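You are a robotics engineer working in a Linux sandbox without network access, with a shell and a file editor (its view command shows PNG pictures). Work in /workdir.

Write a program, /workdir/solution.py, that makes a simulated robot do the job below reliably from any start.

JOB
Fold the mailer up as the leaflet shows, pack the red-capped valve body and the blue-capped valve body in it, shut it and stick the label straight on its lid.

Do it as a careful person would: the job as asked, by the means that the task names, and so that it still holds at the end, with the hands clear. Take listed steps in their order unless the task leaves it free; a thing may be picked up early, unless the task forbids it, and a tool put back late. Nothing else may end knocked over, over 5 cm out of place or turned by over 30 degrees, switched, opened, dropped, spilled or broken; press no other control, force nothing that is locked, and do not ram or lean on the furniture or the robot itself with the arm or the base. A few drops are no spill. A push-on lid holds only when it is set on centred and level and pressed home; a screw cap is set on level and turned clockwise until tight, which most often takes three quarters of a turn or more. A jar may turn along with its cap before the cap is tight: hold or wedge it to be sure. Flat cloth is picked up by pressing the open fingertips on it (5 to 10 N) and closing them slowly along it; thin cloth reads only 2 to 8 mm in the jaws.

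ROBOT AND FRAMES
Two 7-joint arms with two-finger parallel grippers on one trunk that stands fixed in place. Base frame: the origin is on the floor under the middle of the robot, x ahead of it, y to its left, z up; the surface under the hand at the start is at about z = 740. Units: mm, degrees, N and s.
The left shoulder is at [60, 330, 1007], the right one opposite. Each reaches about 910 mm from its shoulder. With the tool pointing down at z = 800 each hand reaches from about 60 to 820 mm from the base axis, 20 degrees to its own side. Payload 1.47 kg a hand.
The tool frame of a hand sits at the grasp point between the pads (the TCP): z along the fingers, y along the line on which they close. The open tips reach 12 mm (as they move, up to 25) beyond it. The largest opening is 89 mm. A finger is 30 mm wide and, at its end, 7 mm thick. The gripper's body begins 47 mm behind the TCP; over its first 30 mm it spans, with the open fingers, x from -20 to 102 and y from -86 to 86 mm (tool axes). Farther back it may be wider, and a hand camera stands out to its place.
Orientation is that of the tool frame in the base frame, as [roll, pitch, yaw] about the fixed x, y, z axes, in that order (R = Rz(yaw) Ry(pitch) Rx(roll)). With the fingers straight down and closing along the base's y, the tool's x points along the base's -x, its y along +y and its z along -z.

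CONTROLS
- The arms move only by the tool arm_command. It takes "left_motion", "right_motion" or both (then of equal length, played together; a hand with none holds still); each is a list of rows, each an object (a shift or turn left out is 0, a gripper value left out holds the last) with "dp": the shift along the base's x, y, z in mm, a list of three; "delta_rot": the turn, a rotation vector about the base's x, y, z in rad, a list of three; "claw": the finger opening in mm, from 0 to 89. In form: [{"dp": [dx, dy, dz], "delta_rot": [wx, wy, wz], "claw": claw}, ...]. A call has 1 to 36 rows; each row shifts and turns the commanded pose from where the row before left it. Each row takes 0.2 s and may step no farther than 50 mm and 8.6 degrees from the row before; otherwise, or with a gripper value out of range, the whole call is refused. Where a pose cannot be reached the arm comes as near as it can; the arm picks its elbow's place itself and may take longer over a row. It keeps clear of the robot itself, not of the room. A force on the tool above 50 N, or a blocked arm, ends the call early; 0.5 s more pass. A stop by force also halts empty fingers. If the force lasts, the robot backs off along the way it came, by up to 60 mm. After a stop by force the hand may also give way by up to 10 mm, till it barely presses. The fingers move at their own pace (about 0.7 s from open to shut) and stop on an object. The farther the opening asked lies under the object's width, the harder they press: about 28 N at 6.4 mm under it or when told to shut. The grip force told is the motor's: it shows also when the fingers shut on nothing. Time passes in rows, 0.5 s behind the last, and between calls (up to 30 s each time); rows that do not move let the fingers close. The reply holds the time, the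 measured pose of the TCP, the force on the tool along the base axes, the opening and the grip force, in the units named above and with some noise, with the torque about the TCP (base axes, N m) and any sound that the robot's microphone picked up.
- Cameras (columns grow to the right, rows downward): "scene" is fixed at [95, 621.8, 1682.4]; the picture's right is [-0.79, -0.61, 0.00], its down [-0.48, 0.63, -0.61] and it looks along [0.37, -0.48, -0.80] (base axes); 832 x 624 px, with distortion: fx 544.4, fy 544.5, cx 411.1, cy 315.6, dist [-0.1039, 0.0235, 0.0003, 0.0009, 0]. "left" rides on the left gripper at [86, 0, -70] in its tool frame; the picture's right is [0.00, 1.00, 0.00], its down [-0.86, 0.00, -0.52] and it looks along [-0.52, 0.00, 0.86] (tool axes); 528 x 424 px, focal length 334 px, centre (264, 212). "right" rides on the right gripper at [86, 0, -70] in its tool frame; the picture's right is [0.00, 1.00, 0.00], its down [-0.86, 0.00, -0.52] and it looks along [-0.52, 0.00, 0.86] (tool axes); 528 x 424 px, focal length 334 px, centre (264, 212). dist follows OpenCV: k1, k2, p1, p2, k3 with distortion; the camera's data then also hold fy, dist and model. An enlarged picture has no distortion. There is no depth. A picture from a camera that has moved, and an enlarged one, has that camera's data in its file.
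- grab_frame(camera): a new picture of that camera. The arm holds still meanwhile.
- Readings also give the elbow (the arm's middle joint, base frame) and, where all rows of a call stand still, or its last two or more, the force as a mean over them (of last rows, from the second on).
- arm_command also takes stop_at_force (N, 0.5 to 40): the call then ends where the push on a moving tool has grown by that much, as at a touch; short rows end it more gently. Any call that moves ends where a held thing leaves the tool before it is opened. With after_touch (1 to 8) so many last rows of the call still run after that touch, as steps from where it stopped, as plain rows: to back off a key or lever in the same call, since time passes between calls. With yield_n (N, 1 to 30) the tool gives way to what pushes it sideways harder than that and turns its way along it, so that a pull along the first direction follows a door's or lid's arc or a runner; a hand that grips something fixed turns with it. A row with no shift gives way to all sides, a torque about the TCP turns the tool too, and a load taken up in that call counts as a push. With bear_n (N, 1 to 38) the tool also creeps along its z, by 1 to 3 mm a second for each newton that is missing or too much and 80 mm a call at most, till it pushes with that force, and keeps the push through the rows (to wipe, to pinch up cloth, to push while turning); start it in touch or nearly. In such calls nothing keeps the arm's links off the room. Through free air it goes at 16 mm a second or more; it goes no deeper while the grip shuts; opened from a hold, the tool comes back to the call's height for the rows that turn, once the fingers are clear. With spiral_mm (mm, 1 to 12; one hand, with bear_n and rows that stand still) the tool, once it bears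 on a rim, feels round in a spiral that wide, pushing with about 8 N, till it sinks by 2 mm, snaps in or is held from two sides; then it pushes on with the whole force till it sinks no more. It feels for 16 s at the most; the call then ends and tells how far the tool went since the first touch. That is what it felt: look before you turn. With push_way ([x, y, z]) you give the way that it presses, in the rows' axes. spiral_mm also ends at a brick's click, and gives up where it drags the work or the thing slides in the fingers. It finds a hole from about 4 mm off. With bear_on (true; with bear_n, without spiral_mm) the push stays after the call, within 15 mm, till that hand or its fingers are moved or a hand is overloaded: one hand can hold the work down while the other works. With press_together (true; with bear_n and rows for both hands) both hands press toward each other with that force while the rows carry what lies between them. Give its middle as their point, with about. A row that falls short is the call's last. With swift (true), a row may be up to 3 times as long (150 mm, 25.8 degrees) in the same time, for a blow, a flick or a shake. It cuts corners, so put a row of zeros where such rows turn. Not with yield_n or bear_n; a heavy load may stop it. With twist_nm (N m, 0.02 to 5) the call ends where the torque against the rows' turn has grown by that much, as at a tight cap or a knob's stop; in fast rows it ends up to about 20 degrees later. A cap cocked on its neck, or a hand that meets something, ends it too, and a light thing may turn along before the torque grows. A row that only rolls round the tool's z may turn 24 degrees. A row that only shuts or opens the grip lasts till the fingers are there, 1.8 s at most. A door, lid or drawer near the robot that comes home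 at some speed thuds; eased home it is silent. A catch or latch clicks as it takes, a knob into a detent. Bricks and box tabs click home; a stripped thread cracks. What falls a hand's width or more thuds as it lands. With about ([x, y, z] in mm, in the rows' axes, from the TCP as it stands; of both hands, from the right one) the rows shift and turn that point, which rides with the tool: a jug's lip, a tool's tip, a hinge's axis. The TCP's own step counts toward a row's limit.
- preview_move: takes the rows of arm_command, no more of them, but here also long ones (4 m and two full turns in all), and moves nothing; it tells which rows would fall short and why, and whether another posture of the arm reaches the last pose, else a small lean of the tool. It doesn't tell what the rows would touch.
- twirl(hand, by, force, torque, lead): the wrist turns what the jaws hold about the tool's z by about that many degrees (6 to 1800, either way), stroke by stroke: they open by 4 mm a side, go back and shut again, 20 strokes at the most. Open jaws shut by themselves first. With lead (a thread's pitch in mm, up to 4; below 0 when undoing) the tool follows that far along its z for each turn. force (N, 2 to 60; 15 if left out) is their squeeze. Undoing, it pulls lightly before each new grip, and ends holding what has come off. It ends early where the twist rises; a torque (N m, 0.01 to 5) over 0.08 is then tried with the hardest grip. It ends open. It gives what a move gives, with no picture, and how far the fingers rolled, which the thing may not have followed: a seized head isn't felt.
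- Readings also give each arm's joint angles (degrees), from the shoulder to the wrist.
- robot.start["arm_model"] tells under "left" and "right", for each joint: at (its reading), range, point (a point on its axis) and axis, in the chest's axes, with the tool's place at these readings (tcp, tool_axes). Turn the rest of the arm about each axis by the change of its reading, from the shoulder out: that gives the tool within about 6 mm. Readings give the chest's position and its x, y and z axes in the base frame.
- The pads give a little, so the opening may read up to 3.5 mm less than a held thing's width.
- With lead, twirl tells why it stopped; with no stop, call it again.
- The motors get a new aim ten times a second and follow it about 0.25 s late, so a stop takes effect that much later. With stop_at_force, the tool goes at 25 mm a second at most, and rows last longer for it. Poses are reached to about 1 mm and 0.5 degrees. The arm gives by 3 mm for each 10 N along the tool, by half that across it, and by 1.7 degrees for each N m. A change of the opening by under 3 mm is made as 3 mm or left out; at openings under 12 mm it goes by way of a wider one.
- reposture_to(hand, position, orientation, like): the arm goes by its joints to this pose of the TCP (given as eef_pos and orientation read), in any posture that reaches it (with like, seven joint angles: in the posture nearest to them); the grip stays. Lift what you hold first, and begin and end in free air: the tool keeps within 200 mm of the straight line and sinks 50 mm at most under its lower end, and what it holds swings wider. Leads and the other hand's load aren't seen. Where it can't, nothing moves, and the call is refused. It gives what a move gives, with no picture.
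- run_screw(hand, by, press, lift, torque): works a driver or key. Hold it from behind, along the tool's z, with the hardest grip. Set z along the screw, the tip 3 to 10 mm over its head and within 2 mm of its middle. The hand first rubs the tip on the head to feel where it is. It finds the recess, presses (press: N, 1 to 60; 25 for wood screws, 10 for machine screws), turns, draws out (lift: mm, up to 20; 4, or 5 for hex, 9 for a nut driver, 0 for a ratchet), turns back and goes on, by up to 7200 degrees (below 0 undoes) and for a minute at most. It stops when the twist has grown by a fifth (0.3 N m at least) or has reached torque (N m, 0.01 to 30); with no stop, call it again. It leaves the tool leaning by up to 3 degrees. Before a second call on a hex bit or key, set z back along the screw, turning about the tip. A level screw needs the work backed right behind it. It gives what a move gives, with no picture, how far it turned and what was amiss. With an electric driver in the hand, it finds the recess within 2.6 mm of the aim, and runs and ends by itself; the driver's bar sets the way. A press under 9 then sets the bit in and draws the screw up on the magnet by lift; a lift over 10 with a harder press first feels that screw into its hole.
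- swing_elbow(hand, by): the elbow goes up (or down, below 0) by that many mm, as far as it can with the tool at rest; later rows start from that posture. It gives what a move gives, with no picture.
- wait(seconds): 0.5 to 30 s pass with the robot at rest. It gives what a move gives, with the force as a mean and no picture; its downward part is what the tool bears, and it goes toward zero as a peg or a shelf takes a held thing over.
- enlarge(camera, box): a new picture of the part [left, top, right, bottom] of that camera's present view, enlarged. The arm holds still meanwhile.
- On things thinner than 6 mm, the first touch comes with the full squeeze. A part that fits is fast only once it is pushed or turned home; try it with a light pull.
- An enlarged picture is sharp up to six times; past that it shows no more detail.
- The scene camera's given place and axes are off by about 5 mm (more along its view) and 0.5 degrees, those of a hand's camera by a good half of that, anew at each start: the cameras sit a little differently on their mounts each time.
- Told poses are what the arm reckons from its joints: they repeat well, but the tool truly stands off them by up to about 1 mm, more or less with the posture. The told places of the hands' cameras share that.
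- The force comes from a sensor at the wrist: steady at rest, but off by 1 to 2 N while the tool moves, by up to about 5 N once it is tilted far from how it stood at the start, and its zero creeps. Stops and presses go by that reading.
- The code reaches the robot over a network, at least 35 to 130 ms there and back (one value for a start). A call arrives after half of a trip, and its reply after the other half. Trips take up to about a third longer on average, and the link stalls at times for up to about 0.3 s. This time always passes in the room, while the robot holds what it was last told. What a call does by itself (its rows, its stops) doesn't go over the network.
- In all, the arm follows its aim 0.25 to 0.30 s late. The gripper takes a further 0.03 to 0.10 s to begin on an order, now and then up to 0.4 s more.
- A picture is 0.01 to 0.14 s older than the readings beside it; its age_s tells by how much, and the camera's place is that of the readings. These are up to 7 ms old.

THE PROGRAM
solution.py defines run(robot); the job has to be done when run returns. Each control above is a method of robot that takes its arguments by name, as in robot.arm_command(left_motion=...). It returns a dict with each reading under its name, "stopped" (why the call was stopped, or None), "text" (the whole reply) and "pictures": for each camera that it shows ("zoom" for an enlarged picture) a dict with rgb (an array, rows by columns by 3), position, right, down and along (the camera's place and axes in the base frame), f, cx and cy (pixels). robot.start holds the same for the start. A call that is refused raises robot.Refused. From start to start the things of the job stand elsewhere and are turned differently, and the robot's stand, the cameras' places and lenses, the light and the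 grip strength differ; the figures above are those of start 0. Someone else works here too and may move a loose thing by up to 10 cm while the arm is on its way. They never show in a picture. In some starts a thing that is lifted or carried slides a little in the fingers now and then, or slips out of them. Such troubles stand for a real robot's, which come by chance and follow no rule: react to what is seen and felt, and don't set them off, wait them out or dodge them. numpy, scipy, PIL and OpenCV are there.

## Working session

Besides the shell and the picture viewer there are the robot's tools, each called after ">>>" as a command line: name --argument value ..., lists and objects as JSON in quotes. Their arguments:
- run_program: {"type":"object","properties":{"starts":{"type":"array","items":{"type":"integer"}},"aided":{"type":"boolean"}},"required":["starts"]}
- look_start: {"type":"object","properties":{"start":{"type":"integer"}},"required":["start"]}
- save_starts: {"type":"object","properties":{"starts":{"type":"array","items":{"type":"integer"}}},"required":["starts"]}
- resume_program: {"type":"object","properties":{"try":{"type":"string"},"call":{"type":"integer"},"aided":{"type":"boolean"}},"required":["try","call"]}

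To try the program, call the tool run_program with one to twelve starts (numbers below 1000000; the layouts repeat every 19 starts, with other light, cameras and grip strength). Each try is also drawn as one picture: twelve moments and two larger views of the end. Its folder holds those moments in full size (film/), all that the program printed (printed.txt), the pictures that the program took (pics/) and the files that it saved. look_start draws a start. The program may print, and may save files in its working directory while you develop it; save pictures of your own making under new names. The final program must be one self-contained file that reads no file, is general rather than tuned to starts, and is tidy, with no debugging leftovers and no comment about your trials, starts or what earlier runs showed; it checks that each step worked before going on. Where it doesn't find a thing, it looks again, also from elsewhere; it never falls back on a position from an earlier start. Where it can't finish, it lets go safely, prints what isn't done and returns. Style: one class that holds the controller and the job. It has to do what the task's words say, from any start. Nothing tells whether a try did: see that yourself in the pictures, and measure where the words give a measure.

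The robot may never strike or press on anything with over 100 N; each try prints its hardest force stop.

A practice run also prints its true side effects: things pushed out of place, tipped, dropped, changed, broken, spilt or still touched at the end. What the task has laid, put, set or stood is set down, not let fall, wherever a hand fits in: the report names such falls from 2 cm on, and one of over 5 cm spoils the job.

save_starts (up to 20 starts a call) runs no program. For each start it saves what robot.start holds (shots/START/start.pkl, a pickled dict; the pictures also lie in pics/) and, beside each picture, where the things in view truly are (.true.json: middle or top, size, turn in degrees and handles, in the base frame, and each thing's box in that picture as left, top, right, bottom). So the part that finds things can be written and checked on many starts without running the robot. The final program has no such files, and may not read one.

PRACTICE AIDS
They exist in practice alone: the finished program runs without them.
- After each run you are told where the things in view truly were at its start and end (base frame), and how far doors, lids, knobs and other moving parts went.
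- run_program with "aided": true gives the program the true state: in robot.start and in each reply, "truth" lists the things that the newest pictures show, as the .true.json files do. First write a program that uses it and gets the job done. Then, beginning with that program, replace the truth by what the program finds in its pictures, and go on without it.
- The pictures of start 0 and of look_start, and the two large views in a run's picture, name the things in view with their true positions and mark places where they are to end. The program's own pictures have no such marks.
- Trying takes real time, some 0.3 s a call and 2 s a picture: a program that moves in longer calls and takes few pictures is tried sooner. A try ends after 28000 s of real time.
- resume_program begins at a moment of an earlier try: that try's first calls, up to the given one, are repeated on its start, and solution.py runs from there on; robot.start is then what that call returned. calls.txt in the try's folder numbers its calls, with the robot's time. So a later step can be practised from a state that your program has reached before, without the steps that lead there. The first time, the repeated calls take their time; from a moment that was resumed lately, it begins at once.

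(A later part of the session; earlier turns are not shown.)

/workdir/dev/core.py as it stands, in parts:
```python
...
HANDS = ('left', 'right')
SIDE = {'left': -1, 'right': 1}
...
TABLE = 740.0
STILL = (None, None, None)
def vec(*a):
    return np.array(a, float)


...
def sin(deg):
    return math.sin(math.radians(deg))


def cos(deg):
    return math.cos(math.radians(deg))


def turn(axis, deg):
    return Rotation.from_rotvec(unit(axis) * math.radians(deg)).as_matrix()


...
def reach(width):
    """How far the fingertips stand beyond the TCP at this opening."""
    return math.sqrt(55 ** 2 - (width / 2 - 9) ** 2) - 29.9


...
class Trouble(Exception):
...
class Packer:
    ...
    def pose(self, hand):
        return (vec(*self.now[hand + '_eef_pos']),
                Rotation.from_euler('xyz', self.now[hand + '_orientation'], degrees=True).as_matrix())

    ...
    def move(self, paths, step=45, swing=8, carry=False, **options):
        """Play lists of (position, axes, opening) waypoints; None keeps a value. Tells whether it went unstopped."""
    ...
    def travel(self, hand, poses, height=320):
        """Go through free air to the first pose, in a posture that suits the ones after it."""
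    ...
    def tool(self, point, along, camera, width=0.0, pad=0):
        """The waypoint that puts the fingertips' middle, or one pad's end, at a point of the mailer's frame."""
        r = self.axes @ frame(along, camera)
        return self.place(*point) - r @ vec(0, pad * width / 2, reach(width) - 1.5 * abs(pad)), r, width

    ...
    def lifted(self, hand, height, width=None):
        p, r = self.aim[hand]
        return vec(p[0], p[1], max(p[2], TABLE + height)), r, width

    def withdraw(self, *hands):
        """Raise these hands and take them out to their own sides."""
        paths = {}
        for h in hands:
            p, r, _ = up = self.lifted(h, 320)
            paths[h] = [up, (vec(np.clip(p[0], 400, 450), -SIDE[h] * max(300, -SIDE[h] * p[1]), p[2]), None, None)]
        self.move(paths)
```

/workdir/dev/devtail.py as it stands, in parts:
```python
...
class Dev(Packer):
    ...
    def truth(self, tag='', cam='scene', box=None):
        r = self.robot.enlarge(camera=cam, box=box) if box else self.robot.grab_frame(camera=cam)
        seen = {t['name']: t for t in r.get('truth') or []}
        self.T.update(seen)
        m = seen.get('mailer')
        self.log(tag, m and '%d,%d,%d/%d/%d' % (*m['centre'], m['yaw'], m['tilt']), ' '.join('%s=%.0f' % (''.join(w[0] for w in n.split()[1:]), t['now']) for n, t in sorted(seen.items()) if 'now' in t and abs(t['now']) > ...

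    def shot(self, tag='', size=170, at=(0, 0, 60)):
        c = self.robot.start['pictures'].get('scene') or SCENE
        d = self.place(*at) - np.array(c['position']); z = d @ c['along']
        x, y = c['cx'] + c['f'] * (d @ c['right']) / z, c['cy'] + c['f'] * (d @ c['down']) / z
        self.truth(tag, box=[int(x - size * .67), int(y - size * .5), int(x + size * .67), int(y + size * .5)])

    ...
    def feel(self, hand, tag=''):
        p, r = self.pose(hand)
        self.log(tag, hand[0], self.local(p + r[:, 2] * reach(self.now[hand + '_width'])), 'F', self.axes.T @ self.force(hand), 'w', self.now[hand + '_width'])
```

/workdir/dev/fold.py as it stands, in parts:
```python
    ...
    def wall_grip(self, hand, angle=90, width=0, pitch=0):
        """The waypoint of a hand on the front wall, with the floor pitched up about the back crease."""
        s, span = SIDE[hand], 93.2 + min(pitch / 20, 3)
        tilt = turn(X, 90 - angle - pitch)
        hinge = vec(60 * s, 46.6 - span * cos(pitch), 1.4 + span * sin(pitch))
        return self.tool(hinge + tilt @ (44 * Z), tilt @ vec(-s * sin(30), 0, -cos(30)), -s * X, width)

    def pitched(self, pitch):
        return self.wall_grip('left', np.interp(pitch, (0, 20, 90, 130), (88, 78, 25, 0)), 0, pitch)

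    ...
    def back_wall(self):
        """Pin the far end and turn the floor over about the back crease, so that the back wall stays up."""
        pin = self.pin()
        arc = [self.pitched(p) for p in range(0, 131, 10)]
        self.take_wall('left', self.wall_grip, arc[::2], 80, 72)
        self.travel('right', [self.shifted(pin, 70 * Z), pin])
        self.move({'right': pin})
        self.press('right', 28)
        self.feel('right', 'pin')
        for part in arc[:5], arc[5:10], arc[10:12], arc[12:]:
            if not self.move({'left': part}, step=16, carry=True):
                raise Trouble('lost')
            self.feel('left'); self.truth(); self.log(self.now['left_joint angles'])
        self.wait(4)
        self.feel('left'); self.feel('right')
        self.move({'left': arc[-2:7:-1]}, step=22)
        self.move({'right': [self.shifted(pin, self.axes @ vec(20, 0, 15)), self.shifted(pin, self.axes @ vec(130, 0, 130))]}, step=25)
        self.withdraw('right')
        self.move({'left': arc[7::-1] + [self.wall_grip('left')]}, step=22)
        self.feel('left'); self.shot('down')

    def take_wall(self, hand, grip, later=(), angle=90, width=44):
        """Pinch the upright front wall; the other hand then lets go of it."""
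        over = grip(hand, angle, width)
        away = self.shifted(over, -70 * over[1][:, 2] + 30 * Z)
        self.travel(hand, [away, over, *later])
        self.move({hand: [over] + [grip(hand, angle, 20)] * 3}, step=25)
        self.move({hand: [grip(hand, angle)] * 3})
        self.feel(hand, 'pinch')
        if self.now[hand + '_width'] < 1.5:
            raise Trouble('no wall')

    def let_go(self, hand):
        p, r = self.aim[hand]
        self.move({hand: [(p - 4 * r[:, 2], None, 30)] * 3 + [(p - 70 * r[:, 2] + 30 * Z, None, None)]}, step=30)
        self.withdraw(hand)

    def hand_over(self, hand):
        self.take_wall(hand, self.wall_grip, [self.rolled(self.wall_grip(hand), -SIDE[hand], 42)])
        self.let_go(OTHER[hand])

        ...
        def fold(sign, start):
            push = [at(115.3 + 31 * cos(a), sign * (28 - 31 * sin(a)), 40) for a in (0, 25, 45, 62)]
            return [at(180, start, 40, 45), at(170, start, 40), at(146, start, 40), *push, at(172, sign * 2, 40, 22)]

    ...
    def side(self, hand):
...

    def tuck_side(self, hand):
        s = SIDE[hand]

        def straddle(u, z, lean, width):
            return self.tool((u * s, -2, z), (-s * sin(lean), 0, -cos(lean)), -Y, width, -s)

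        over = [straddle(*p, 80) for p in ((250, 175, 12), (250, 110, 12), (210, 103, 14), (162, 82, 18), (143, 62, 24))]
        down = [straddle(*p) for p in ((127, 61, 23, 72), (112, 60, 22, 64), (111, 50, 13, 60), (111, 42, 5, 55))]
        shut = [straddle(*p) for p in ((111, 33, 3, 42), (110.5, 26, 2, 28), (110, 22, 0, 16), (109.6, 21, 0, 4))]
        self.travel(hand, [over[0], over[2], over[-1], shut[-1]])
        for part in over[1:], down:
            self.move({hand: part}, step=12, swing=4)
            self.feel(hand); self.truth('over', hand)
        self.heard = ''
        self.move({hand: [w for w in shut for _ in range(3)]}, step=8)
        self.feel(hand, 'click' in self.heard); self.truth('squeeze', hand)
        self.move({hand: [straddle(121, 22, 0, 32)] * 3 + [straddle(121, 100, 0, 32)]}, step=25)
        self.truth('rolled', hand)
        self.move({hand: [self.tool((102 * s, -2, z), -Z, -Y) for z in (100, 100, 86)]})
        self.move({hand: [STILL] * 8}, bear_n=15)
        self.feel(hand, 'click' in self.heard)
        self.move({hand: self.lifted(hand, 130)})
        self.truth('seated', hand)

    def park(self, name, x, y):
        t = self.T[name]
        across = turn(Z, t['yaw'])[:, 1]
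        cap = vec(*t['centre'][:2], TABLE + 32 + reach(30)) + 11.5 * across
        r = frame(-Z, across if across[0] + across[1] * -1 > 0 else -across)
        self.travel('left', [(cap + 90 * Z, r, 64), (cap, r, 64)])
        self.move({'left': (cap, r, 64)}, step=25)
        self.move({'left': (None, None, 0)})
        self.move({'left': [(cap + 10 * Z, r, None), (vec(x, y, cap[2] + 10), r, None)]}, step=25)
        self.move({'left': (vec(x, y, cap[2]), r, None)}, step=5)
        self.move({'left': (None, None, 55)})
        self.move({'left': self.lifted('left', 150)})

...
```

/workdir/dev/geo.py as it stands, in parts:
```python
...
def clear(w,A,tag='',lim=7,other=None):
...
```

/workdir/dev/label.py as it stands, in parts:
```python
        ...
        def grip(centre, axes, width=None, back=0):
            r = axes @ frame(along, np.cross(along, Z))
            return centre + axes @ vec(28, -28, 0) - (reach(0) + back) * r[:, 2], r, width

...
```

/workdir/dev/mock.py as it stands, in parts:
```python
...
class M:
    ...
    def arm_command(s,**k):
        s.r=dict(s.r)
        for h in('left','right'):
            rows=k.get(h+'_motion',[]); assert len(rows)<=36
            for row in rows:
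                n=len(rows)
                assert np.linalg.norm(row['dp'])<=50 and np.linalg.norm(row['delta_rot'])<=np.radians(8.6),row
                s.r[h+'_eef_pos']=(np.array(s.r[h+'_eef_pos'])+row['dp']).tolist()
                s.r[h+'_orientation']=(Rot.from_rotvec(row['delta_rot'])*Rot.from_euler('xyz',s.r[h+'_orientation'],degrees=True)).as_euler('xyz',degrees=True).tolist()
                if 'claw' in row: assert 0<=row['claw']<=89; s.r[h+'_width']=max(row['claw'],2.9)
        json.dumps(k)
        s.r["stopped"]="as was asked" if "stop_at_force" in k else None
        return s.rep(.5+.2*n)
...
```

```bash
cd /workdir; python3 - <<'E'
s=open('dev/mock.py').read()
s=s.replace("            for row in rows:\n","            if rows: s.r[h+'_wrist_force']=(-k['bear_n']*np.array(k.get('push_way',[0,0,-1]))).tolist() if 'bear_n' in k else [0,0,0]\n            for row in rows:\n")
open('dev/mock.py','w').write(s)
E
python3 dev/mock.py 0 2>&1| grep "travel\|Error\|TROUBLE"
```

```text
2 travel left 22 [9.7 -7.2 3.2 109.5 0.4 77.7 42.8]
15 travel left 23 [49.8 -34.9 -9.4 133.2 -8.5 78. -47.6]
19 travel right 22 [29.9 7.4 -0.6 91.4 8.6 96. 30.1]
54 travel left 22 [30.5 -34.8 -2.3 142.1 26.4 52.8 -77.7]
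62 travel right 24 [6.3 40.2 7.3 51.3 27.3 86.3 3.5]
89 travel right 22 [-3.4 -28.1 -4.4 137.2 43.4 80.4 -107.5]
111 travel right 17 [75.4 -44. -44.6 136.1 -6.2 59.4 -51.6]
124 travel left 25 [23.2 -28.6 -20.4 137.2 37.7 70.9 -99.3]
147 travel left 25 [7. -16.6 -24.7 125.2 35.8 86.2 -114.7]
168 travel left -251 [26.7 -18.8 -11.6 121.7 8.2 73.9 -167.4]
188 travel left 12 [79.7 -38.6 -45.4 133.5 -2.9 56.9 -53. ]
201 travel right 25 [62. -57.6 -63.8 127.4 -5.3 76.5 -78.6]
220 travel right 11 [82.1 -44.9 -52.9 123. -25.1 80.5 -139.8]
```

>>> run_program --starts '[0]' --aided true

```text
start 0: the program ran to its end; ended at 275 s after 163 calls; force stops 0; side effects: none; picture: runs/057_start0/film.png
truly, at the start (base frame, mm): mailer middle [433.0, -18.0, 741.0], turned -91.0 degrees; red-capped valve body middle [501.0, 235.0, 767.0], turned 120.0 degrees; mailer inside top [437.0, -18.0, 743.0], turned -91.0 degrees; blue-capped valve body middle [385.0, 436.0, 767.0], turned 178.0 degrees; label middle [450.0, -371.0, 815.0], turned -93.0 degrees; mailer left inner wall middle [438.0, 209.0, 741.0], turned to -0.0 degrees (shut 90.0, open 0.0); mailer left wall top middle [437.0, 169.0, 741.0], turned to -0.0 degrees (shut 90.0, open 0.0); mailer right outer wall middle [429.0, -164.0, 741.0], turned to -0.0 degrees (shut 90.0, open 0.0); mailer left outer wall middle [436.0, 128.0, 741.0], turned to -0.0 degrees (shut 90.0, open 0.0); mailer right back ear middle [512.0, -145.0, 741.0], turned to 0.0 degrees (shut 90.0, open 0.0); mailer right wall top middle [428.0, -204.0, 741.0], turned to 0.0 degrees (shut 90.0, open 0.0); mailer left front ear middle [353.0, 110.0, 741.0], turned to -0.0 degrees (shut 90.0, open 0.0); mailer right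 front ear middle [347.0, -141.0, 741.0], turned to -0.0 degrees (shut 90.0, open 0.0); mailer right inner wall middle [427.0, -244.0, 741.0], turned to 0.0 degrees (shut 90.0, open 0.0); mailer left back ear middle [518.0, 106.0, 741.0], turned to 0.0 degrees (shut 90.0, open 0.0); mailer back wall middle [517.0, -20.0, 741.0], turned to -0.0 degrees (shut 90.0, open 0.0)
truly, at the end (base frame, mm): mailer middle [476.0, -27.0, 741.0], turned -96.0 degrees; red-capped valve body middle [520.0, 436.0, 767.0], turned 120.0 degrees; mailer inside top [480.0, -27.0, 743.0], turned -96.0 degrees; blue-capped valve body middle [385.0, 436.0, 767.0], turned 178.0 degrees; label middle [468.0, -365.0, 815.0], turned -101.0 degrees; mailer right lid wing middle [571.0, -161.0, 843.0], turned to 0.1 degrees (shut 90.0, open 0.0); mailer right inner wall middle [454.0, -248.0, 773.0], turned to -0.6 degrees (shut 90.0, open 0.0); mailer right wall top middle [458.0, -209.0, 763.0], turned to -0.7 degrees (shut 90.0, open 0.0); label feeder middle [515.0, -374.0, 777.0], turned -101.0 degrees; mailer right front ear middle [402.0, -126.0, 779.0], turned to 85.9 degrees (shut 90.0, open 0.0); mailer right back ear middle [513.0, -141.0, 782.0], turned to 76.0 degrees (shut 90.0, open 0.0); mailer left wall top middle [492.0, 130.0, 801.0], turned to 57.0 degrees (shut 90.0, open 0.0); mailer left inner wall middle [489.0, 98.0, 823.0], turned to 43.2 degrees (shut 90.0, open 0.0); mailer right outer wall middle [462.0, -170.0, 752.0], turned to 15.9 degrees (shut 90.0, open 0.0); mailer tuck flap middle [626.0, -42.0, 911.0], turned to -0.0 degrees (shut 90.0, open 0.0); mailer left front ear middle [424.0, 86.0, 779.0], turned to 86.0 degrees (shut 90.0, open 0.0)
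truly, parts that move: mailer left inner wall turns from 90 (shut) to 0 (open) degrees: -0 at the start, -0 to 74.5 on the way, 43.2 at the end; mailer left wall top turns from 90 (shut) to 0 (open) degrees: -0 at the start, -0 to 99 on the way, 57 at the end; mailer right outer wall turns from 90 (shut) to 0 (open) degrees: -0 at the start, -0 to 42.1 on the way, 15.9 at the end; mailer left outer wall turns from 90 (shut) to 0 (open) degrees: -0 at the start, -1.7 to 89.2 on the way, 48.6 at the end; mailer right back ear turns from 90 (shut) to 0 (open) degrees: 0 at the start, 0 to 132.6 on the way, 76 at the end; mailer right wall top turns from 90 (shut) to 0 (open) degrees: 0 at the start, -0.7 to 0.1 on the way, -0.7 at the end; mailer left front ear turns from 90 (shut) to 0 (open) degrees: -0 at the start, -0 to 148.8 on the way, 86 at the end; mailer right front ear turns from 90 (shut) to 0 (open) degrees: -0 at the start, -0 to 154.5 on the way, 85.9 at the end
liw=34 low=88 lwt=93 rbe=76 row=18
201 False l [-98.8 -1.2 26.5] F [10.4 -1.3 12.4] w 23.1
201 squeeze 432,-18,741/-91/0 bw=61 fw=89 liw=72 lwt=93 rbe=76 row=18
203 rolled 433,-17,746/-91/2 fw=89 lbe=84 lfe=88 liw=51 low=78 lwt=62 rbe=76 row=18
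206 False l [-100.7 -1.2 78. ] F [-2.9 -4.1 16.2] w 0.0
207 seated 431,-20,742/-91/0 bw=61 fw=89 lfe=86 liw=44 low=50 lwt=58 rbe=76 row=18
207 travel left 12 [79.4 -38.7 -45. 133.7 -2.8 56.8 -52.8]
217 pinch l [-60.1 -44.2 54.7] F [3.7 3.1 21.3] w 34.1
221 travel right 25 [58.3 -52.3 -63.1 127.7 -0.2 76.3 -83.6]
226 stopped in row 10 (left hand): the held thing left the tool; the commanded pose is now the measured one
229 l [-102.7 -46.6 70.5] F [-2.4 -2.4 9. ] w 34.1
229 under 466,-4,741/-94/0 bw=62 fw=51 lbe=66 lfe=86 liw=52 low=43 lwt=66 rwt=-1
232 stopped in row 7 (left hand): the held thing left the tool; the commanded pose is now the measured one
234 stopped in row 8 (left hand): the held thing left the tool; the commanded pose is now the measured one
234 stopped in row 2 (left hand): the held thing left the tool; the commanded pose is now the measured one
238 stopped in row 12 (left hand): the held thing left the tool; the commanded pose is now the measured one
240 stopped in row 1 (left hand): the held thing left the tool; the commanded pose is now the measured one
241 r [70.7 -12.1 60. ] F [-1.6 -0.8 6.5] w 0.0
241 l [-59.8 -48. 46.7] F [-0.6 -0.4 0.3] w 33.7
241 curl 478,-12,749/-98/9 fw=35 lfe=86 liw=54 low=69 lwt=63 rbe=76 rfe=101 row=16 rwt=-1
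246 sprung 478,-13,747/-98/7 bw=61 fw=35 lbe=93 liw=54 low=68 lwt=63 rwt=-1
246 travel right -295 [26.5 -22.8 -15.4 124.5 6. 74.8 -168.3]
255 r [105.4 -1.7 77.2] F [-0.8 -0.8 0.2] w 80.1
255 over 480,-13,741/-98/0 fw=36 lfe=86 liw=44 low=50 lwt=57 rbe=76 row=16 rwt=-1
258 r [83.7 -1.5 43.9] F [0. -0.2 -0.3] w 54.8
258 over 480,-13,741/-98/0 bw=59 fw=36 liw=44 low=50 lwt=57 rbe=76 row=16 rwt=-1
261 False r [107.9 -0.7 21.1] F [-1.8 2.6 0.5] w 3.5
261 squeeze 475,-26,743/-95/1 bw=59 fw=36 lbe=76 liw=43 low=49 lwt=57 rbe=76 rfe=93 row=16 rwt=-1
263 rolled 476,-26,741/-95/0 fw=36 lbe=76 liw=43 low=49 lwt=57 rbe=76 row=16 rwt=-1
266 False r [100.6 1. 41.7] F [0.7 0.9 7.6] w 0.0
268 seated 476,-27,741/-96/0 fw=36 lbe=76 liw=43 low=49 lwt=57 rbe=76 rfe=86 row=16 rwt=-1
270 right hand out of reach, approached as far as the arm can: row 10 (row 10: joint 1, 7 at its end (1 is at the shoulder); short by
275 476,-27,741/-96/0 lfe=86 liw=43 lwt=57 rbe=76 rfe=86 row=16 rwt=-1
```

```bash
cd /workdir; dev/p 150 | grep -v "travel"
```

```text
2 433,-18,741/-91/0
2 433,-18,741/-91/0
19 433,-18,742/-91/0
34 r [-30.2 -5. 5.6] F [3.9 -2. 37. ] w 89.1
40 edge l [-31.5 -98.1 1.5] F [-0.8 -12.3 4.8] w 46.4
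41 10 l [-32.3 -95.4 15.8] F [-0.6 -12.6 -1.4] w 46.0
43 21 l [-32.4 -92.2 29.9] F [-1.3 -16.3 -0.3] w 46.9
44 32 l [-32.3 -86.5 46. ] F [-3.7 -17.4 2.9] w 46.9
50 scoop l [-32. -92.3 22.6] F [-1. -1.5 -3. ] w 44.0
61 SHORT right [-7.9 -5.4 -11. ] [33.8, 20.1, 4.9, 104.7, 9.9, 68.7, 34.9]
65 done 431,-19,742/-91/0
73 pinch l [-58.7 -50.4 51.2] F [-0.7 0.7 7.9] w 3.3
80 pin r [52.6 246. 2.7] F [8.6 -4.4 26.5] w 0.0
82 l [-61.3 -22.8 100.1] F [0.7 -3.4 0.9] w 3.3
82 441,-17,777/-91/17 bw=6 fw=86 l=7 tf=5
82 [46.8, 6.4, -22.1, 132.1, 47.0, 51.4, -96.1]
85 l [-61.3 64.6 138.9] F [-2. -3.6 4.5] w 3.3
85 478,-18,788/-91/83 bw=83 fw=34
85 [36.4, 26.1, -22.9, 99.8, 45.3, 79.4, -88.1]
87 l [-61.2 103.6 133.4] F [-0.3 -1.9 7.9] w 3.3
87 495,-18,787/-91/104 bw=104 fw=20
87 [30.2, 40.3, -22.4, 80.0, 48.1, 93.0, -83.8]
88 l [-61. 139.8 115.7] F [-0.3 2.6 11.3] w 3.3
88 511,-18,780/-91/125 bw=125 fw=6
88 [21.5, 57.3, -18.3, 54.7, 50.2, 104.9, -75.9]
93 l [-61. 139.7 115.8] F [0.3 3. 10.7] w 3.3
93 r [50.3 246.2 2.7] F [7.5 -4. 28.8] w 0.0
97 SHORT right [-9.6 4. -14.7] [-5.1, 37.0, 6.8, 81.1, 29.2, 69.8, -18.9]
102 l [-58.2 -44.5 51.2] F [-1.7 -3.1 21. ] w 2.9
102 down 435,-20,741/-90/0 bw=59 fw=89
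110 r [131.2 0.1 16.7] F [2.4 -1. -0.1] w 40.0
110 ears 436,-20,741/-90/0 bw=59 fw=89 rfe=58
114 r [130.6 1.9 17.2] F [1.2 0.9 0.3] w 40.0
114 ears 435,-20,741/-91/0 bw=79 fw=89 rbe=70 rfe=12
116 r [134.3 1.8 18.6] F [1.2 -1.1 -1. ] w 44.4
116 ears 435,-20,741/-91/0 bw=69 fw=89 rbe=65 rfe=54
119 r [80.2 2.7 22. ] F [1.5 0. 0.8] w 35.6
119 ears 435,-20,741/-91/0 bw=62 fw=89 rbe=133 rfe=154
126 ears done 435,-20,741/-91/0 bw=61 fw=89 rbe=76
126 435,-20,741/-91/0 bw=61 fw=89 rbe=76
134 pinch r [60.2 -44.2 45.8] F [-2.2 1.8 1. ] w 3.3
147 l [-130.7 -1.1 16.4] F [-2.3 -1.9 -1.1] w 40.0
147 ears 434,-22,741/-92/0 bw=62 fw=89 lfe=51 rbe=76
151 l [-131.1 -0.2 17.1] F [-2.1 -0.1 0.5] w 40.0
151 ears 430,-20,741/-90/0 bw=81 fw=90 lbe=60 lfe=20 rbe=76
154 l [-134.7 -0.3 17.9] F [-1.7 -1.6 -1.9] w 44.4
154 ears 432,-21,742/-91/0 bw=70 fw=90 lbe=58 lfe=48 rbe=76
156 l [-80.2 0.5 21.9] F [-1.4 -0.9 0.5] w 36.1
156 ears 432,-21,742/-91/0 bw=62 fw=90 lbe=132 lfe=149 rbe=76
164 ears done 431,-20,741/-91/0 bw=56 fw=90 lbe=76 lfe=86 rbe=76
164 431,-20,742/-91/0 bw=56 fw=90 lbe=76 lfe=86 rbe=76
173 r [102.2 -46.8 67.3] F [-0.7 -0.8 3.6] w 3.3
173 under 430,-47,814/-90/42 bw=56 fw=89 lfe=86 rbe=76 row=42
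180 l [-67.4 -10.5 63.6] F [3.7 -2. 10.6] w 0.0
180 r [59.3 -46.2 45.3] F [-3. -0.2 -0.6] w 2.9
180 curl 431,-20,742/-91/0 bw=56 fw=89 liw=38 lwt=99 rbe=76 row=19
186 sprung 431,-21,742/-91/0 bw=59 fw=89 liw=19 lwt=55 rbe=76 row=18
195 l [-105.3 -2.6 77.6] F [-0.3 -0.9 0.4] w 80.3
195 over 432,-20,742/-91/0 fw=89 lbe=76 lfe=87 liw=23 low=65 lwt=76 rbe=76 row=18
197 l [-82.9 -2. 43.3] F [0.4 -0.6 0.6] w 54.3
197 over 431,-20,742/-91/0 bw=61 fw=89 liw=34 low=88 lwt=93 rbe=76 row=18
201 False l [-98.8 -1.2 26.5] F [10.4 -1.3 12.4] w 23.1
201 squeeze 432,-18,741/-91/0 bw=61 fw=89 liw=72 lwt=93 rbe=76 row=18
203 rolled 433,-17,746/-91/2 fw=89 lbe=84 lfe=88 liw=51 low=78 lwt=62 rbe=76 row=18
206 False l [-100.7 -1.2 78. ] F [-2.9 -4.1 16.2] w 0.0
207 seated 431,-20,742/-91/0 bw=61 fw=89 lfe=86 liw=44 low=50 lwt=58 rbe=76 row=18
217 pinch l [-60.1 -44.2 54.7] F [3.7 3.1 21.3] w 34.1
226 stopped in row 10 (left hand): the he
```

```bash
cd /workdir; grep -B1 "squeeze\|rolled\|over\|lifted\|pushed" runs/042_start0/printed.txt | grep -v "^--\|\[[-0-9.]*," | cut -c1-140 | head -48; echo; head -14 runs/043_start0/printed.txt | cut -c1-140
```

```text
245 l [-105.7 -2.5 76.9] F [0. -0.2 0.1] w 80.1
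245 over 434,-22,742/-92/0 fw=88 lbe=79 lfe=87 liw=21 llw=-25 low=69 lwt=75 rbe=76 rfe=86 row=18
246 l [-83.1 -2.3 70.5] F [-0.9 -0. 0. ] w 64.0
246 over 434,-22,742/-92/0 bw=67 fw=88 lbe=88 lfe=89 liw=21 llw=-25 low=86 lwt=70 rbe=76 rfe=86 row=18
247 l [-84.3 -1.9 42.9] F [0.4 -0.3 0.7] w 55.2
247 over 434,-22,742/-92/0 bw=67 fw=88 lbe=89 lfe=89 liw=28 llw=-25 low=88 lwt=97 rbe=76 rfe=86 row=18
249 l [-90.3 -2.3 33.2] F [0.9 0. 2.1] w 42.5
249 squeeze 434,-22,742/-92/0 bw=67 fw=88 lbe=90 lfe=90 liw=42 llw=-25 low=90 lwt=100 rbe=76 rfe=86 row=18
250 l [-96.8 -2.1 30.8] F [0.9 -0.3 0.8] w 26.8
250 squeeze 434,-21,742/-92/0 bw=67 fw=88 lbe=90 lfe=90 liw=58 llw=-25 low=90 lwt=100 rbe=76 rfe=86 row=18
251 l [-101.2 -2.2 31.5] F [3.6 -0.4 1.5] w 21.6
251 squeeze 434,-20,742/-92/0 bw=67 fw=88 lbe=89 lfe=89 liw=73 llw=-25 low=89 lwt=92 rbe=76 rfe=86 row=18
252 l [-104.6 -1.9 32.5] F [4.8 -0.9 4.6] w 15.2
252 squeeze 434,-20,742/-92/0 bw=67 fw=88 lbe=89 lfe=89 liw=99 llw=-25 low=89 lwt=74 rbe=76 rfe=86 row=18
254 heard: click
254 rolled 434,-22,742/-92/0 fw=88 lbe=89 lfe=89 liw=99 llw=-25 low=90 lwt=81 rbe=76 rfe=86 row=18
297 r [106.6 -1.4 77.2] F [0.4 -0.4 0.3] w 80.3
297 over 434,-22,742/-92/0 fw=88 lfe=89 liw=99 low=90 lwt=81 rbe=78 rfe=87 riw=23 row=66 rwt=75
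299 r [82.3 -1.7 70.8] F [0.4 -0.3 0.3] w 64.5
299 over 434,-21,742/-92/0 fw=88 lbe=89 lfe=89 liw=99 low=90 lwt=81 rbe=88 rfe=89 riw=21 row=87 rwt=69
300 r [83.9 -1.3 43.5] F [-0.7 0.2 0.1] w 53.7
300 over 434,-21,742/-92/0 fw=88 lbe=89 lfe=89 liw=99 low=90 lwt=81 rbe=89 rfe=89 riw=29 row=88 rwt=96
302 r [89.8 -2.2 32.7] F [-1. -0.4 0.8] w 41.1
302 squeeze 434,-21,741/-92/0 fw=88 lbe=89 lfe=89 liw=99 low=90 lwt=81 rbe=90 rfe=90 riw=43 row=90 rwt=100
302 r [96.8 -2.2 31.5] F [-1.2 -0.4 0.7] w 27.3
302 squeeze 434,-22,742/-92/0 fw=88 lbe=89 lfe=89 liw=99 low=90 lwt=81 rbe=90 rfe=90 riw=58 row=90 rwt=100
304 r [101.6 -1.7 31.3] F [-1.8 -1.1 3.8] w 20.9
304 squeeze 434,-23,741/-92/0 fw=88 lbe=89 lfe=89 liw=99 low=90 lwt=81 rbe=89 rfe=89 riw=77 row=89 rwt=89
305 r [104.8 -1.5 32.7] F [-2.7 -0.6 4.9] w 15.2
305 squeeze 434,-24,741/-92/0 fw=88 lbe=89 lfe=89 liw=99 low=90 lwt=81 rbe=89 rfe=89 riw=99 row=89 rwt=74
307 rolled 434,-22,742/-92/0 fw=88 lbe=89 lfe=89 liw=99 low=90 lwt=81 rfe=89 riw=99 row=89 rwt=74

314 434,-22,741/-92/0 lfe=89 llw=-24 low=90 lwt=81 rbe=89 rfe=89 riw=98 row=89 rwt=74
314 travel right 22 [31.1 -3.7 -2.1 134. -0.2 49.8 -148.9]
327 r [104.4 -2.3 19.7] F [0.4 0. -0.1] w 9.2
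327 squeeze 434,-21,742/-92/0 bw=67 fw=88 lfe=89 liw=99 l=-2 rbe=89 rfe=89 riw=110 row=90 rwt=70
328 r [104.1 -1.7 19.4] F [0.2 -0.1 -0.6] w 9.2
328 lifted 435,-20,742/-92/0 bw=67 fw=88 lfe=89 liw=99 l=-2 rbe=89 rfe=89 riw=110 row=90 rwt=71
330 r [103.9 -0.9 18.7] F [1.9 -3.4 10.4] w 9.2
330 pushed 435,-20,741/-92/0 bw=67 fw=88 lfe=89 liw=99 l=-2 rbe=89 rfe=89 riw=105 row=90 rwt=76
332 rolled 435,-21,741/-92/0 bw=67 fw=88 lwt=81 l=-2 rbe=89 rfe=89 riw=103 row=90 rwt=76 tf=-1
334 435,-21,741/-92/0 lfe=89 llw=-24 low=90 lwt=81 rbe=89 rfe=89 riw=103 row=90 rwt=76
334 travel left 24 [5.9 2.4 -0.9 124.5 0. 53.1 -114. ]
336 valve 435,-21,741/-92/0 lfe=89 liw=99 low=90 lwt=81 rbe=89 riw=103 row=90 rwt=76
340 valve l [-313.8 73.8 32.2] F [0.7 -0.1 0. ] w 0.0
341 travel left 24 [43.2 15.3 4.3 105.6 -1.3 59.2 -134. ]
```

```bash
cd /workdir; python3 - <<'E'
s=open('dev/fold.py').read()
a=s.index("    def tuck_side(self, hand):")
b=s.index("    def park(self")
s=s[:a]+'''    def straddle(self, s, u, z, lean, width):
        """The waypoint that puts the outer pad's end at u, z, with the inner pad over the tray."""
        along = turn(X, 16) @ vec(-s * sin(lean), 0, -cos(lean))
        return self.tool((u * s, 4, z), along, turn(X, 16) @ Y, width, s)

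    def tuck_side(self, hand):
        s = SIDE[hand]
        over = [self.straddle(s, *p, 80) for p in ((250, 175, 12), (250, 112, 12), (210, 105, 14), (162, 84, 18), (143, 64, 24))]
        down = [self.straddle(s, *p) for p in ((127, 63, 23, 72), (112, 62, 22, 64), (111, 52, 13, 60), (111, 42, 5, 55))]
        shut = [self.straddle(s, *p) for p in ((111, 32, 3, 42), (110.5, 30, 2, 28), (110, 31, 0, 16), (109.6, 33, 0, 6))]
        self.travel(hand, [over[0], over[2], over[-1], shut[-1]])
        for part in over[1:], down:
            self.move({hand: part}, step=12, swing=4)
            self.feel(hand); self.truth('over', hand)
        self.heard = ''
        self.move({hand: [w for w in shut for _ in range(3)]}, step=8)
        for attempt in range(4):
            self.feel(hand, 'click' in self.heard); self.truth('squeeze', hand)
            apart = self.straddle(s, 121, 32, 0, 34)
            self.move({hand: [apart] * 3 + [self.straddle(s, 121, 100, 0, 34)]}, step=25)
            self.truth('rolled', hand)
            if 'click' not in self.heard:
                self.move({hand: [self.straddle(s, 102, z, 0, 0) for z in (100, 100, 100, 88)]})
                self.move({hand: [STILL] * 8}, bear_n=15, push_way=[0, 0, -1])
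                self.feel(hand, 'click' in self.heard)
            self.move({hand: self.lifted(hand, 130)})
            self.truth('seated', hand)
            if 'click' in self.heard:
                return
            self.move({hand: [self.straddle(s, 127, z, 0, 50) for z in (100, 100, 22, 22)] + [self.straddle(s, 109.6, 23, 0, 8)] * 4}, step=20)
        raise Trouble('the tab does not go into its slot')

'''+s[b:]
s=s.replace("hinge + tilt @ (44 * Z)","hinge + tilt @ (self.depth[hand] * Z)")
s=s.replace("        over = grip(hand, angle, width)\n","        self.depth[hand] = 44\n        over = grip(hand, angle, width)\n")
s=s.replace("            raise Trouble('no wall')\n","""            raise Trouble('no wall')
        self.depth[hand] += (self.pose(hand)[0] - self.aim[hand][0])[2] / sin(angle)
""")
s=s.replace("""        arc = [self.pitched(p) for p in range(0, 131, 10)]
        self.take_wall('left', self.wall_grip, arc[::2], 80, 72)
""","""        self.take_wall('left', self.wall_grip, map(self.pitched, range(0, 131, 26)), 80, 72)
        arc = [self.pitched(p) for p in range(0, 131, 10)]
""")
open('dev/fold.py','w').write(s)
s=open('dev/core.py').read()
s=s.replace("        self.heard = ''\n","        self.heard = ''\n        self.depth = dict.fromkeys(HANDS, 44.0)\n",1)
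open('dev/core.py','w').write(s)
E
cat > /tmp/t.py <<'E'
import sys; sys.path.insert(0,'/workdir/dev')
import geo
from geo import *
exec(open('/workdir/dev/core.py').read()+open('/workdir/dev/fold.py').read())
g=Packer.__new__(Packer); g.origin,g.axes=vec(0,0,0),np.eye(3); g.depth=dict(left=44,right=44)
for s,h in ((1,'left'),(-1,'right')):
  w=g.straddle(s,110,32,0,20); print(w[0]+w[1]@vec(0,0,reach(20)))
L=g.wall_grip('left')
for bw in (60,78):
 for p,A in (((162,84,18,80),(45,55,19)),((143,64,24,80),(65,76,23)),((112,62,22,64),(86,70,21)),((111,42,5,55),(88,95,30)),((111,32,3,42),(90,100,42)),((109.6,22,0,8),(90,74,105)),((127,22,0,50),(90,74,99))):
  clear(g.straddle(1,*p),dict(fw=90,bw=bw,fe=88,be=85,Row=A[0],Rtop=A[1],Riw=A[2]),(bw,p),lim=9,other=L)
E
python3 /tmp/t.py; grep -n "reposture" runs/057_start0/calls.txt | tail -8
```

```text
[100.   4.  31.]
[-100.    4.   31.]
(60, (162, 84, 18, 80)) Riw(pad+:8) hands(knuck-:91)
(60, (143, 64, 24, 80)) Row(pad+:2) Rtop(pad+:3) Riw(pad-:0 fing-:7) hands(knuck-:84)
(60, (112, 62, 22, 64)) Rfe(pad+:4) Row(pad+:0 fing+:6) Rtop(pad+:3) Riw(pad-:0 fing-:8 pad+:9) hands(knuck-:61)
(60, (111, 42, 5, 55)) Rfe(pad+:3) Rbe(pad+:5) Row(pad+:0 fing+:6 knuck+:8) Rtop(pad+:3 fing+:9) Riw(pad-:0 fing-:7 pad+:9) hands(knuck-:63)
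(60, (111, 32, 3, 42)) Rfe(pad+:3) Rbe(pad+:1) Row(pad+:1 knuck+:7 fing+:8) Rtop(pad+:5 knuck+:9) Riw(pad-:0 fing-:7) hands(body:68)
(60, (109.6, 22, 0, 8)) Rfe(pad+:2 pad-:3 fing+:7) Rbe(pad+:0 pad-:5 fing+:8) Row(pad+:0 fing+:5 knuck+:5) Rtop(fing-:5 body:5 knuck-:6) Riw(pad-:0 fing-:4 knuck-:4) hands(body:76)
(60, (127, 22, 0, 50)) Row(body:6) Rtop(body:4) Riw(body:4) hands(body:72)
(78, (162, 84, 18, 80)) Riw(pad+:8) hands(knuck-:91)
(78, (143, 64, 24, 80)) Row(pad+:2) Rtop(pad+:3) Riw(pad-:0 fing-:7) hands(knuck-:84)
(78, (112, 62, 22, 64)) Rfe(pad+:4) Rbe(pad+:2) Row(pad+:0 fing+:6) Rtop(pad+:3) Riw(pad-:0 fing-:8 pad+:9) hands(knuck-:61)
(78, (111, 42, 5, 55)) lid(cam:4) tuck(cam:4) Rfe(pad+:3) Rbe(pad+:1) Rwing(cam:4) Row(pad+:0 fing+:6 knuck+:8) Rtop(pad+:3 fing+:9) Riw(pad-:0 fing-:7 pad+:9) hands(knuck-:63)
(78, (111, 32, 3, 42)) lid(cam:2) tuck(cam:2) Rfe(pad+:3) Rbe(pad+:1 fing+:8) Rwing(cam:2) Row(pad+:1 knuck+:7 fing+:8) Rtop(pad+:5 knuck+:9) Riw(pad-:0 fing-:7) hands(body:68)
(78, (109.6, 22, 0, 8)) lid(cam:0) tuck(cam:2) Rfe(pad+:2 pad-:3 fing+:7) Rbe(pad+:0 pad-:4 fing+:6) Rwing(cam:0) Row(pad+:0 fing+:5 knuck+:5) Rtop(fing-:5 body:5 knuck-:6) Riw(pad-:0 fing-:4 knuck-:4) hands(body:76)
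(78, (127, 22, 0, 50)) lid(cam:0) tuck(cam:4) Rwing(cam:0) Row(body:6) Rtop(body:4) Riw(body:4) hands(body:72)
59:59 104.2 s reposture_to
74:74 129.3 s reposture_to
80:80 141.6 s reposture_to
95:95 166.3 s reposture_to
107:107 190.0 s reposture_to
122:122 211.7 s reposture_to
128:128 222.2 s reposture_to
146:146 250.1 s reposture_to
```

```bash
cd /workdir; sed -i 's/for z in (100, 100, 22, 22)\] + \[self.straddle(s, 109.6, 23, 0, 8)\]/for z in (100, 100, 25, 25)] + [self.straddle(s, 109.6, 25, 0, 8)]/' dev/fold.py; cat > dev/e3.py <<'E'


def run(robot):
  try:
    b = Dev(robot); b.origin, b.axes = vec(431, -19, TABLE), turn(Z, -91); b.truth()
    b.tuck_side('left'); b.hand_over('left'); b.side('right')
    b.withdraw('right'); b.let_go('left'); b.shot()
  except (Trouble, robot.Refused) as e: print('TROUBLE', e)
E
dev/mk core.py fold.py devtail.py const.py e3.py; python3 dev/mock.py 0 2>&1| grep "travel\|Error\|TROUBLE"; sed -n 103,108p runs/057_start0/calls.txt
```

```text
0 travel left 22 [11.8 -30.9 3.7 136.2 11.6 56.7 7.7]
TROUBLE the tab does not go into its slot
103 182.3 s wait
104 185.9 s arm_command
105 186.0 s grab_frame
106 187.3 s arm_command
107 190.0 s reposture_to
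108 191.2 s arm_command
```

>>> resume_program --try "057_start0" --call 105 --aided true

```text
start 0: the program ran to its end; ended at 263 s after 50 calls; force stops 0; side effects: none; picture: runs/058_start0/film.png
truly, at the start (base frame, mm): mailer middle [433.0, -18.0, 741.0], turned -91.0 degrees; red-capped valve body middle [501.0, 235.0, 767.0], turned 120.0 degrees; mailer inside top [437.0, -18.0, 743.0], turned -91.0 degrees; blue-capped valve body middle [385.0, 436.0, 767.0], turned 178.0 degrees; label middle [450.0, -371.0, 815.0], turned -93.0 degrees; mailer left inner wall middle [438.0, 209.0, 741.0], turned to -0.0 degrees (shut 90.0, open 0.0); mailer left wall top middle [437.0, 169.0, 741.0], turned to -0.0 degrees (shut 90.0, open 0.0); mailer right outer wall middle [429.0, -164.0, 741.0], turned to -0.0 degrees (shut 90.0, open 0.0); mailer left outer wall middle [436.0, 128.0, 741.0], turned to -0.0 degrees (shut 90.0, open 0.0); mailer right back ear middle [512.0, -145.0, 741.0], turned to 0.0 degrees (shut 90.0, open 0.0); mailer right wall top middle [428.0, -204.0, 741.0], turned to 0.0 degrees (shut 90.0, open 0.0); mailer left front ear middle [353.0, 110.0, 741.0], turned to -0.0 degrees (shut 90.0, open 0.0); mailer right front ear middle [347.0, -141.0, 741.0], turned to -0.0 degrees (shut 90.0, open 0.0); mailer right inner wall middle [427.0, -244.0, 741.0], turned to 0.0 degrees (shut 90.0, open 0.0); mailer left back ear middle [518.0, 106.0, 741.0], turned to 0.0 degrees (shut 90.0, open 0.0); mailer back wall middle [517.0, -20.0, 741.0], turned to -0.0 degrees (shut 90.0, open 0.0)
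truly, at the end (base frame, mm): mailer middle [430.0, -17.0, 741.0], turned -91.0 degrees; mailer inside top [434.0, -17.0, 743.0], turned -91.0 degrees; blue-capped valve body middle [385.0, 436.0, 767.0], turned 178.0 degrees; label middle [468.0, -365.0, 815.0], turned -101.0 degrees; mailer right lid wing middle [532.0, -143.0, 844.0], turned to 0.1 degrees (shut 90.0, open 0.0); mailer right wall top middle [428.0, -122.0, 817.0], turned to 80.4 degrees (shut 90.0, open 0.0); label feeder middle [515.0, -374.0, 777.0], turned -101.0 degrees; mailer left lid wing middle [537.0, 105.0, 844.0], turned to 0.1 degrees (shut 90.0, open 0.0); mailer left wall top middle [432.0, 88.0, 817.0], turned to 80.4 degrees (shut 90.0, open 0.0); mailer right outer wall middle [428.0, -126.0, 779.0], turned to 89.7 degrees (shut 90.0, open 0.0); mailer right back ear middle [474.0, -123.0, 783.0], turned to 89.3 degrees (shut 90.0, open 0.0); mailer right inner wall middle [428.0, -118.0, 781.0], turned to 99.0 degrees (shut 90.0, open 0.0); mailer tuck flap middle [574.0, -20.0, 914.0], turned to -0.0 degrees (shut 90.0, open 0.0); mailer left outer wall middle [432.0, 91.0, 779.0], turned to 89.7 degrees (shut 90.0, open 0.0); mailer left front ear middle [406.0, 89.0, 777.0], turned to 89.4 degrees (shut 90.0, open 0.0); mailer left inner wall middle [432.0, 84.0, 781.0], turned to 99.0 degrees (shut 90.0, open 0.0)
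truly, parts that move: mailer left inner wall turns from 90 (shut) to 0 (open) degrees: -0 at the start, -0 to 109.3 on the way, 99 at the end; mailer left wall top turns from 90 (shut) to 0 (open) degrees: -0 at the start, -0 to 99 on the way, 80.4 at the end; mailer right outer wall turns from 90 (shut) to 0 (open) degrees: -0 at the start, -0 to 90.3 on the way, 89.7 at the end; mailer left outer wall turns from 90 (shut) to 0 (open) degrees: -0 at the start, -1.7 to 89.9 on the way, 89.7 at the end; mailer right back ear turns from 90 (shut) to 0 (open) degrees: 0 at the start, 0 to 132.6 on the way, 89.3 at the end; mailer right wall top turns from 90 (shut) to 0 (open) degrees: 0 at the start, -0.1 to 99.9 on the way, 80.4 at the end; mailer left front ear turns from 90 (shut) to 0 (open) degrees: -0 at the start, -0 to 148.8 on the way, 89.4 at the end; mailer right front ear turns from 90 (shut) to 0 (open) degrees: -0 at the start, -0 to 154.5 on the way, 89.4 at the end
186 431,-20,742/-91/0 bw=59 fw=89 lfe=86 liw=19 lwt=55 rbe=76 row=18
186 travel left 23 [8.4 -31. 6.4 136.1 13.5 57.1 6.1]
196 l [-106.1 -0.4 78.8] F [-0.9 -0.7 -0.9] w 80.3
196 over 431,-20,742/-91/0 bw=61 fw=89 lbe=76 liw=24 low=66 lwt=77 rbe=76 row=18
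198 l [-83.3 3.4 42.5] F [-0.4 -0.5 -0.4] w 55.2
198 over 432,-20,742/-91/0 bw=61 fw=89 liw=31 lwt=98 rbe=76 row=18
202 False l [-104.7 3.8 32.9] F [4.2 -0.9 0. ] w 9.7
202 squeeze 431,-19,742/-91/0 bw=61 fw=89 liw=109 lwt=71 rbe=76 row=18
204 heard: click
204 rolled 431,-20,742/-91/0 bw=61 fw=90 liw=99 lwt=80 rbe=76 row=18
204 seated 431,-20,742/-91/0 bw=61 fw=90 liw=99 lwt=80 rbe=76 row=18
204 travel left 12 [79.4 -38.7 -45. 133.7 -2.8 56.8 -52.8]
214 pinch l [-60.4 -47. 45.4] F [-0.2 0.1 -0.3] w 3.3
218 travel right 25 [58. -51.9 -63. 127.7 0.1 76.4 -84. ]
225 l [-103.2 -47.1 66.2] F [-1. -1.6 -1.2] w 2.9
225 under 431,8,815/-91/42 bw=61 fw=89 liw=99 lwt=80 row=18
232 r [68.1 -11.5 62.4] F [-5.1 -1.3 13. ] w 0.0
232 l [-60.3 -46.8 45.7] F [0.7 -0.4 0. ] w 2.9
232 curl 431,-20,742/-91/0 bw=61 fw=90 liw=99 lwt=80 rfe=95 riw=36 rwt=100
237 sprung 431,-20,742/-91/0 bw=61 fw=90 liw=99 riw=18 rwt=56
237 travel right 21 [6.6 -34.4 3. 138.4 12.5 58.6 3.7]
246 r [105.1 0. 78.6] F [-0.1 -0.1 -0.1] w 80.1
246 over 431,-20,742/-91/0 bw=61 fw=90 liw=99 rbe=78 riw=22 row=70 rwt=76
248 r [84.2 4.1 42.9] F [1.1 -0.3 1.1] w 53.2
248 over 431,-20,742/-91/0 bw=61 fw=90 liw=99 riw=28 rwt=99
249 stopped in row 3 (right hand): the held thing left the tool; the commanded pose is now the measured one
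252 False r [106.8 4.7 33. ] F [-1.2 -0.8 3.4] w 9.7
252 squeeze 431,-20,742/-91/0 bw=61 fw=90 liw=99 riw=109 rwt=71
254 heard: click
254 rolled 431,-20,742/-91/0 bw=61 fw=90 liw=99 riw=99 rwt=80
255 seated 431,-20,742/-91/0 bw=61 fw=90 liw=99 riw=99 rwt=80
263 430,-17,741/-91/0 lwt=80 riw=99 rwt=80
```

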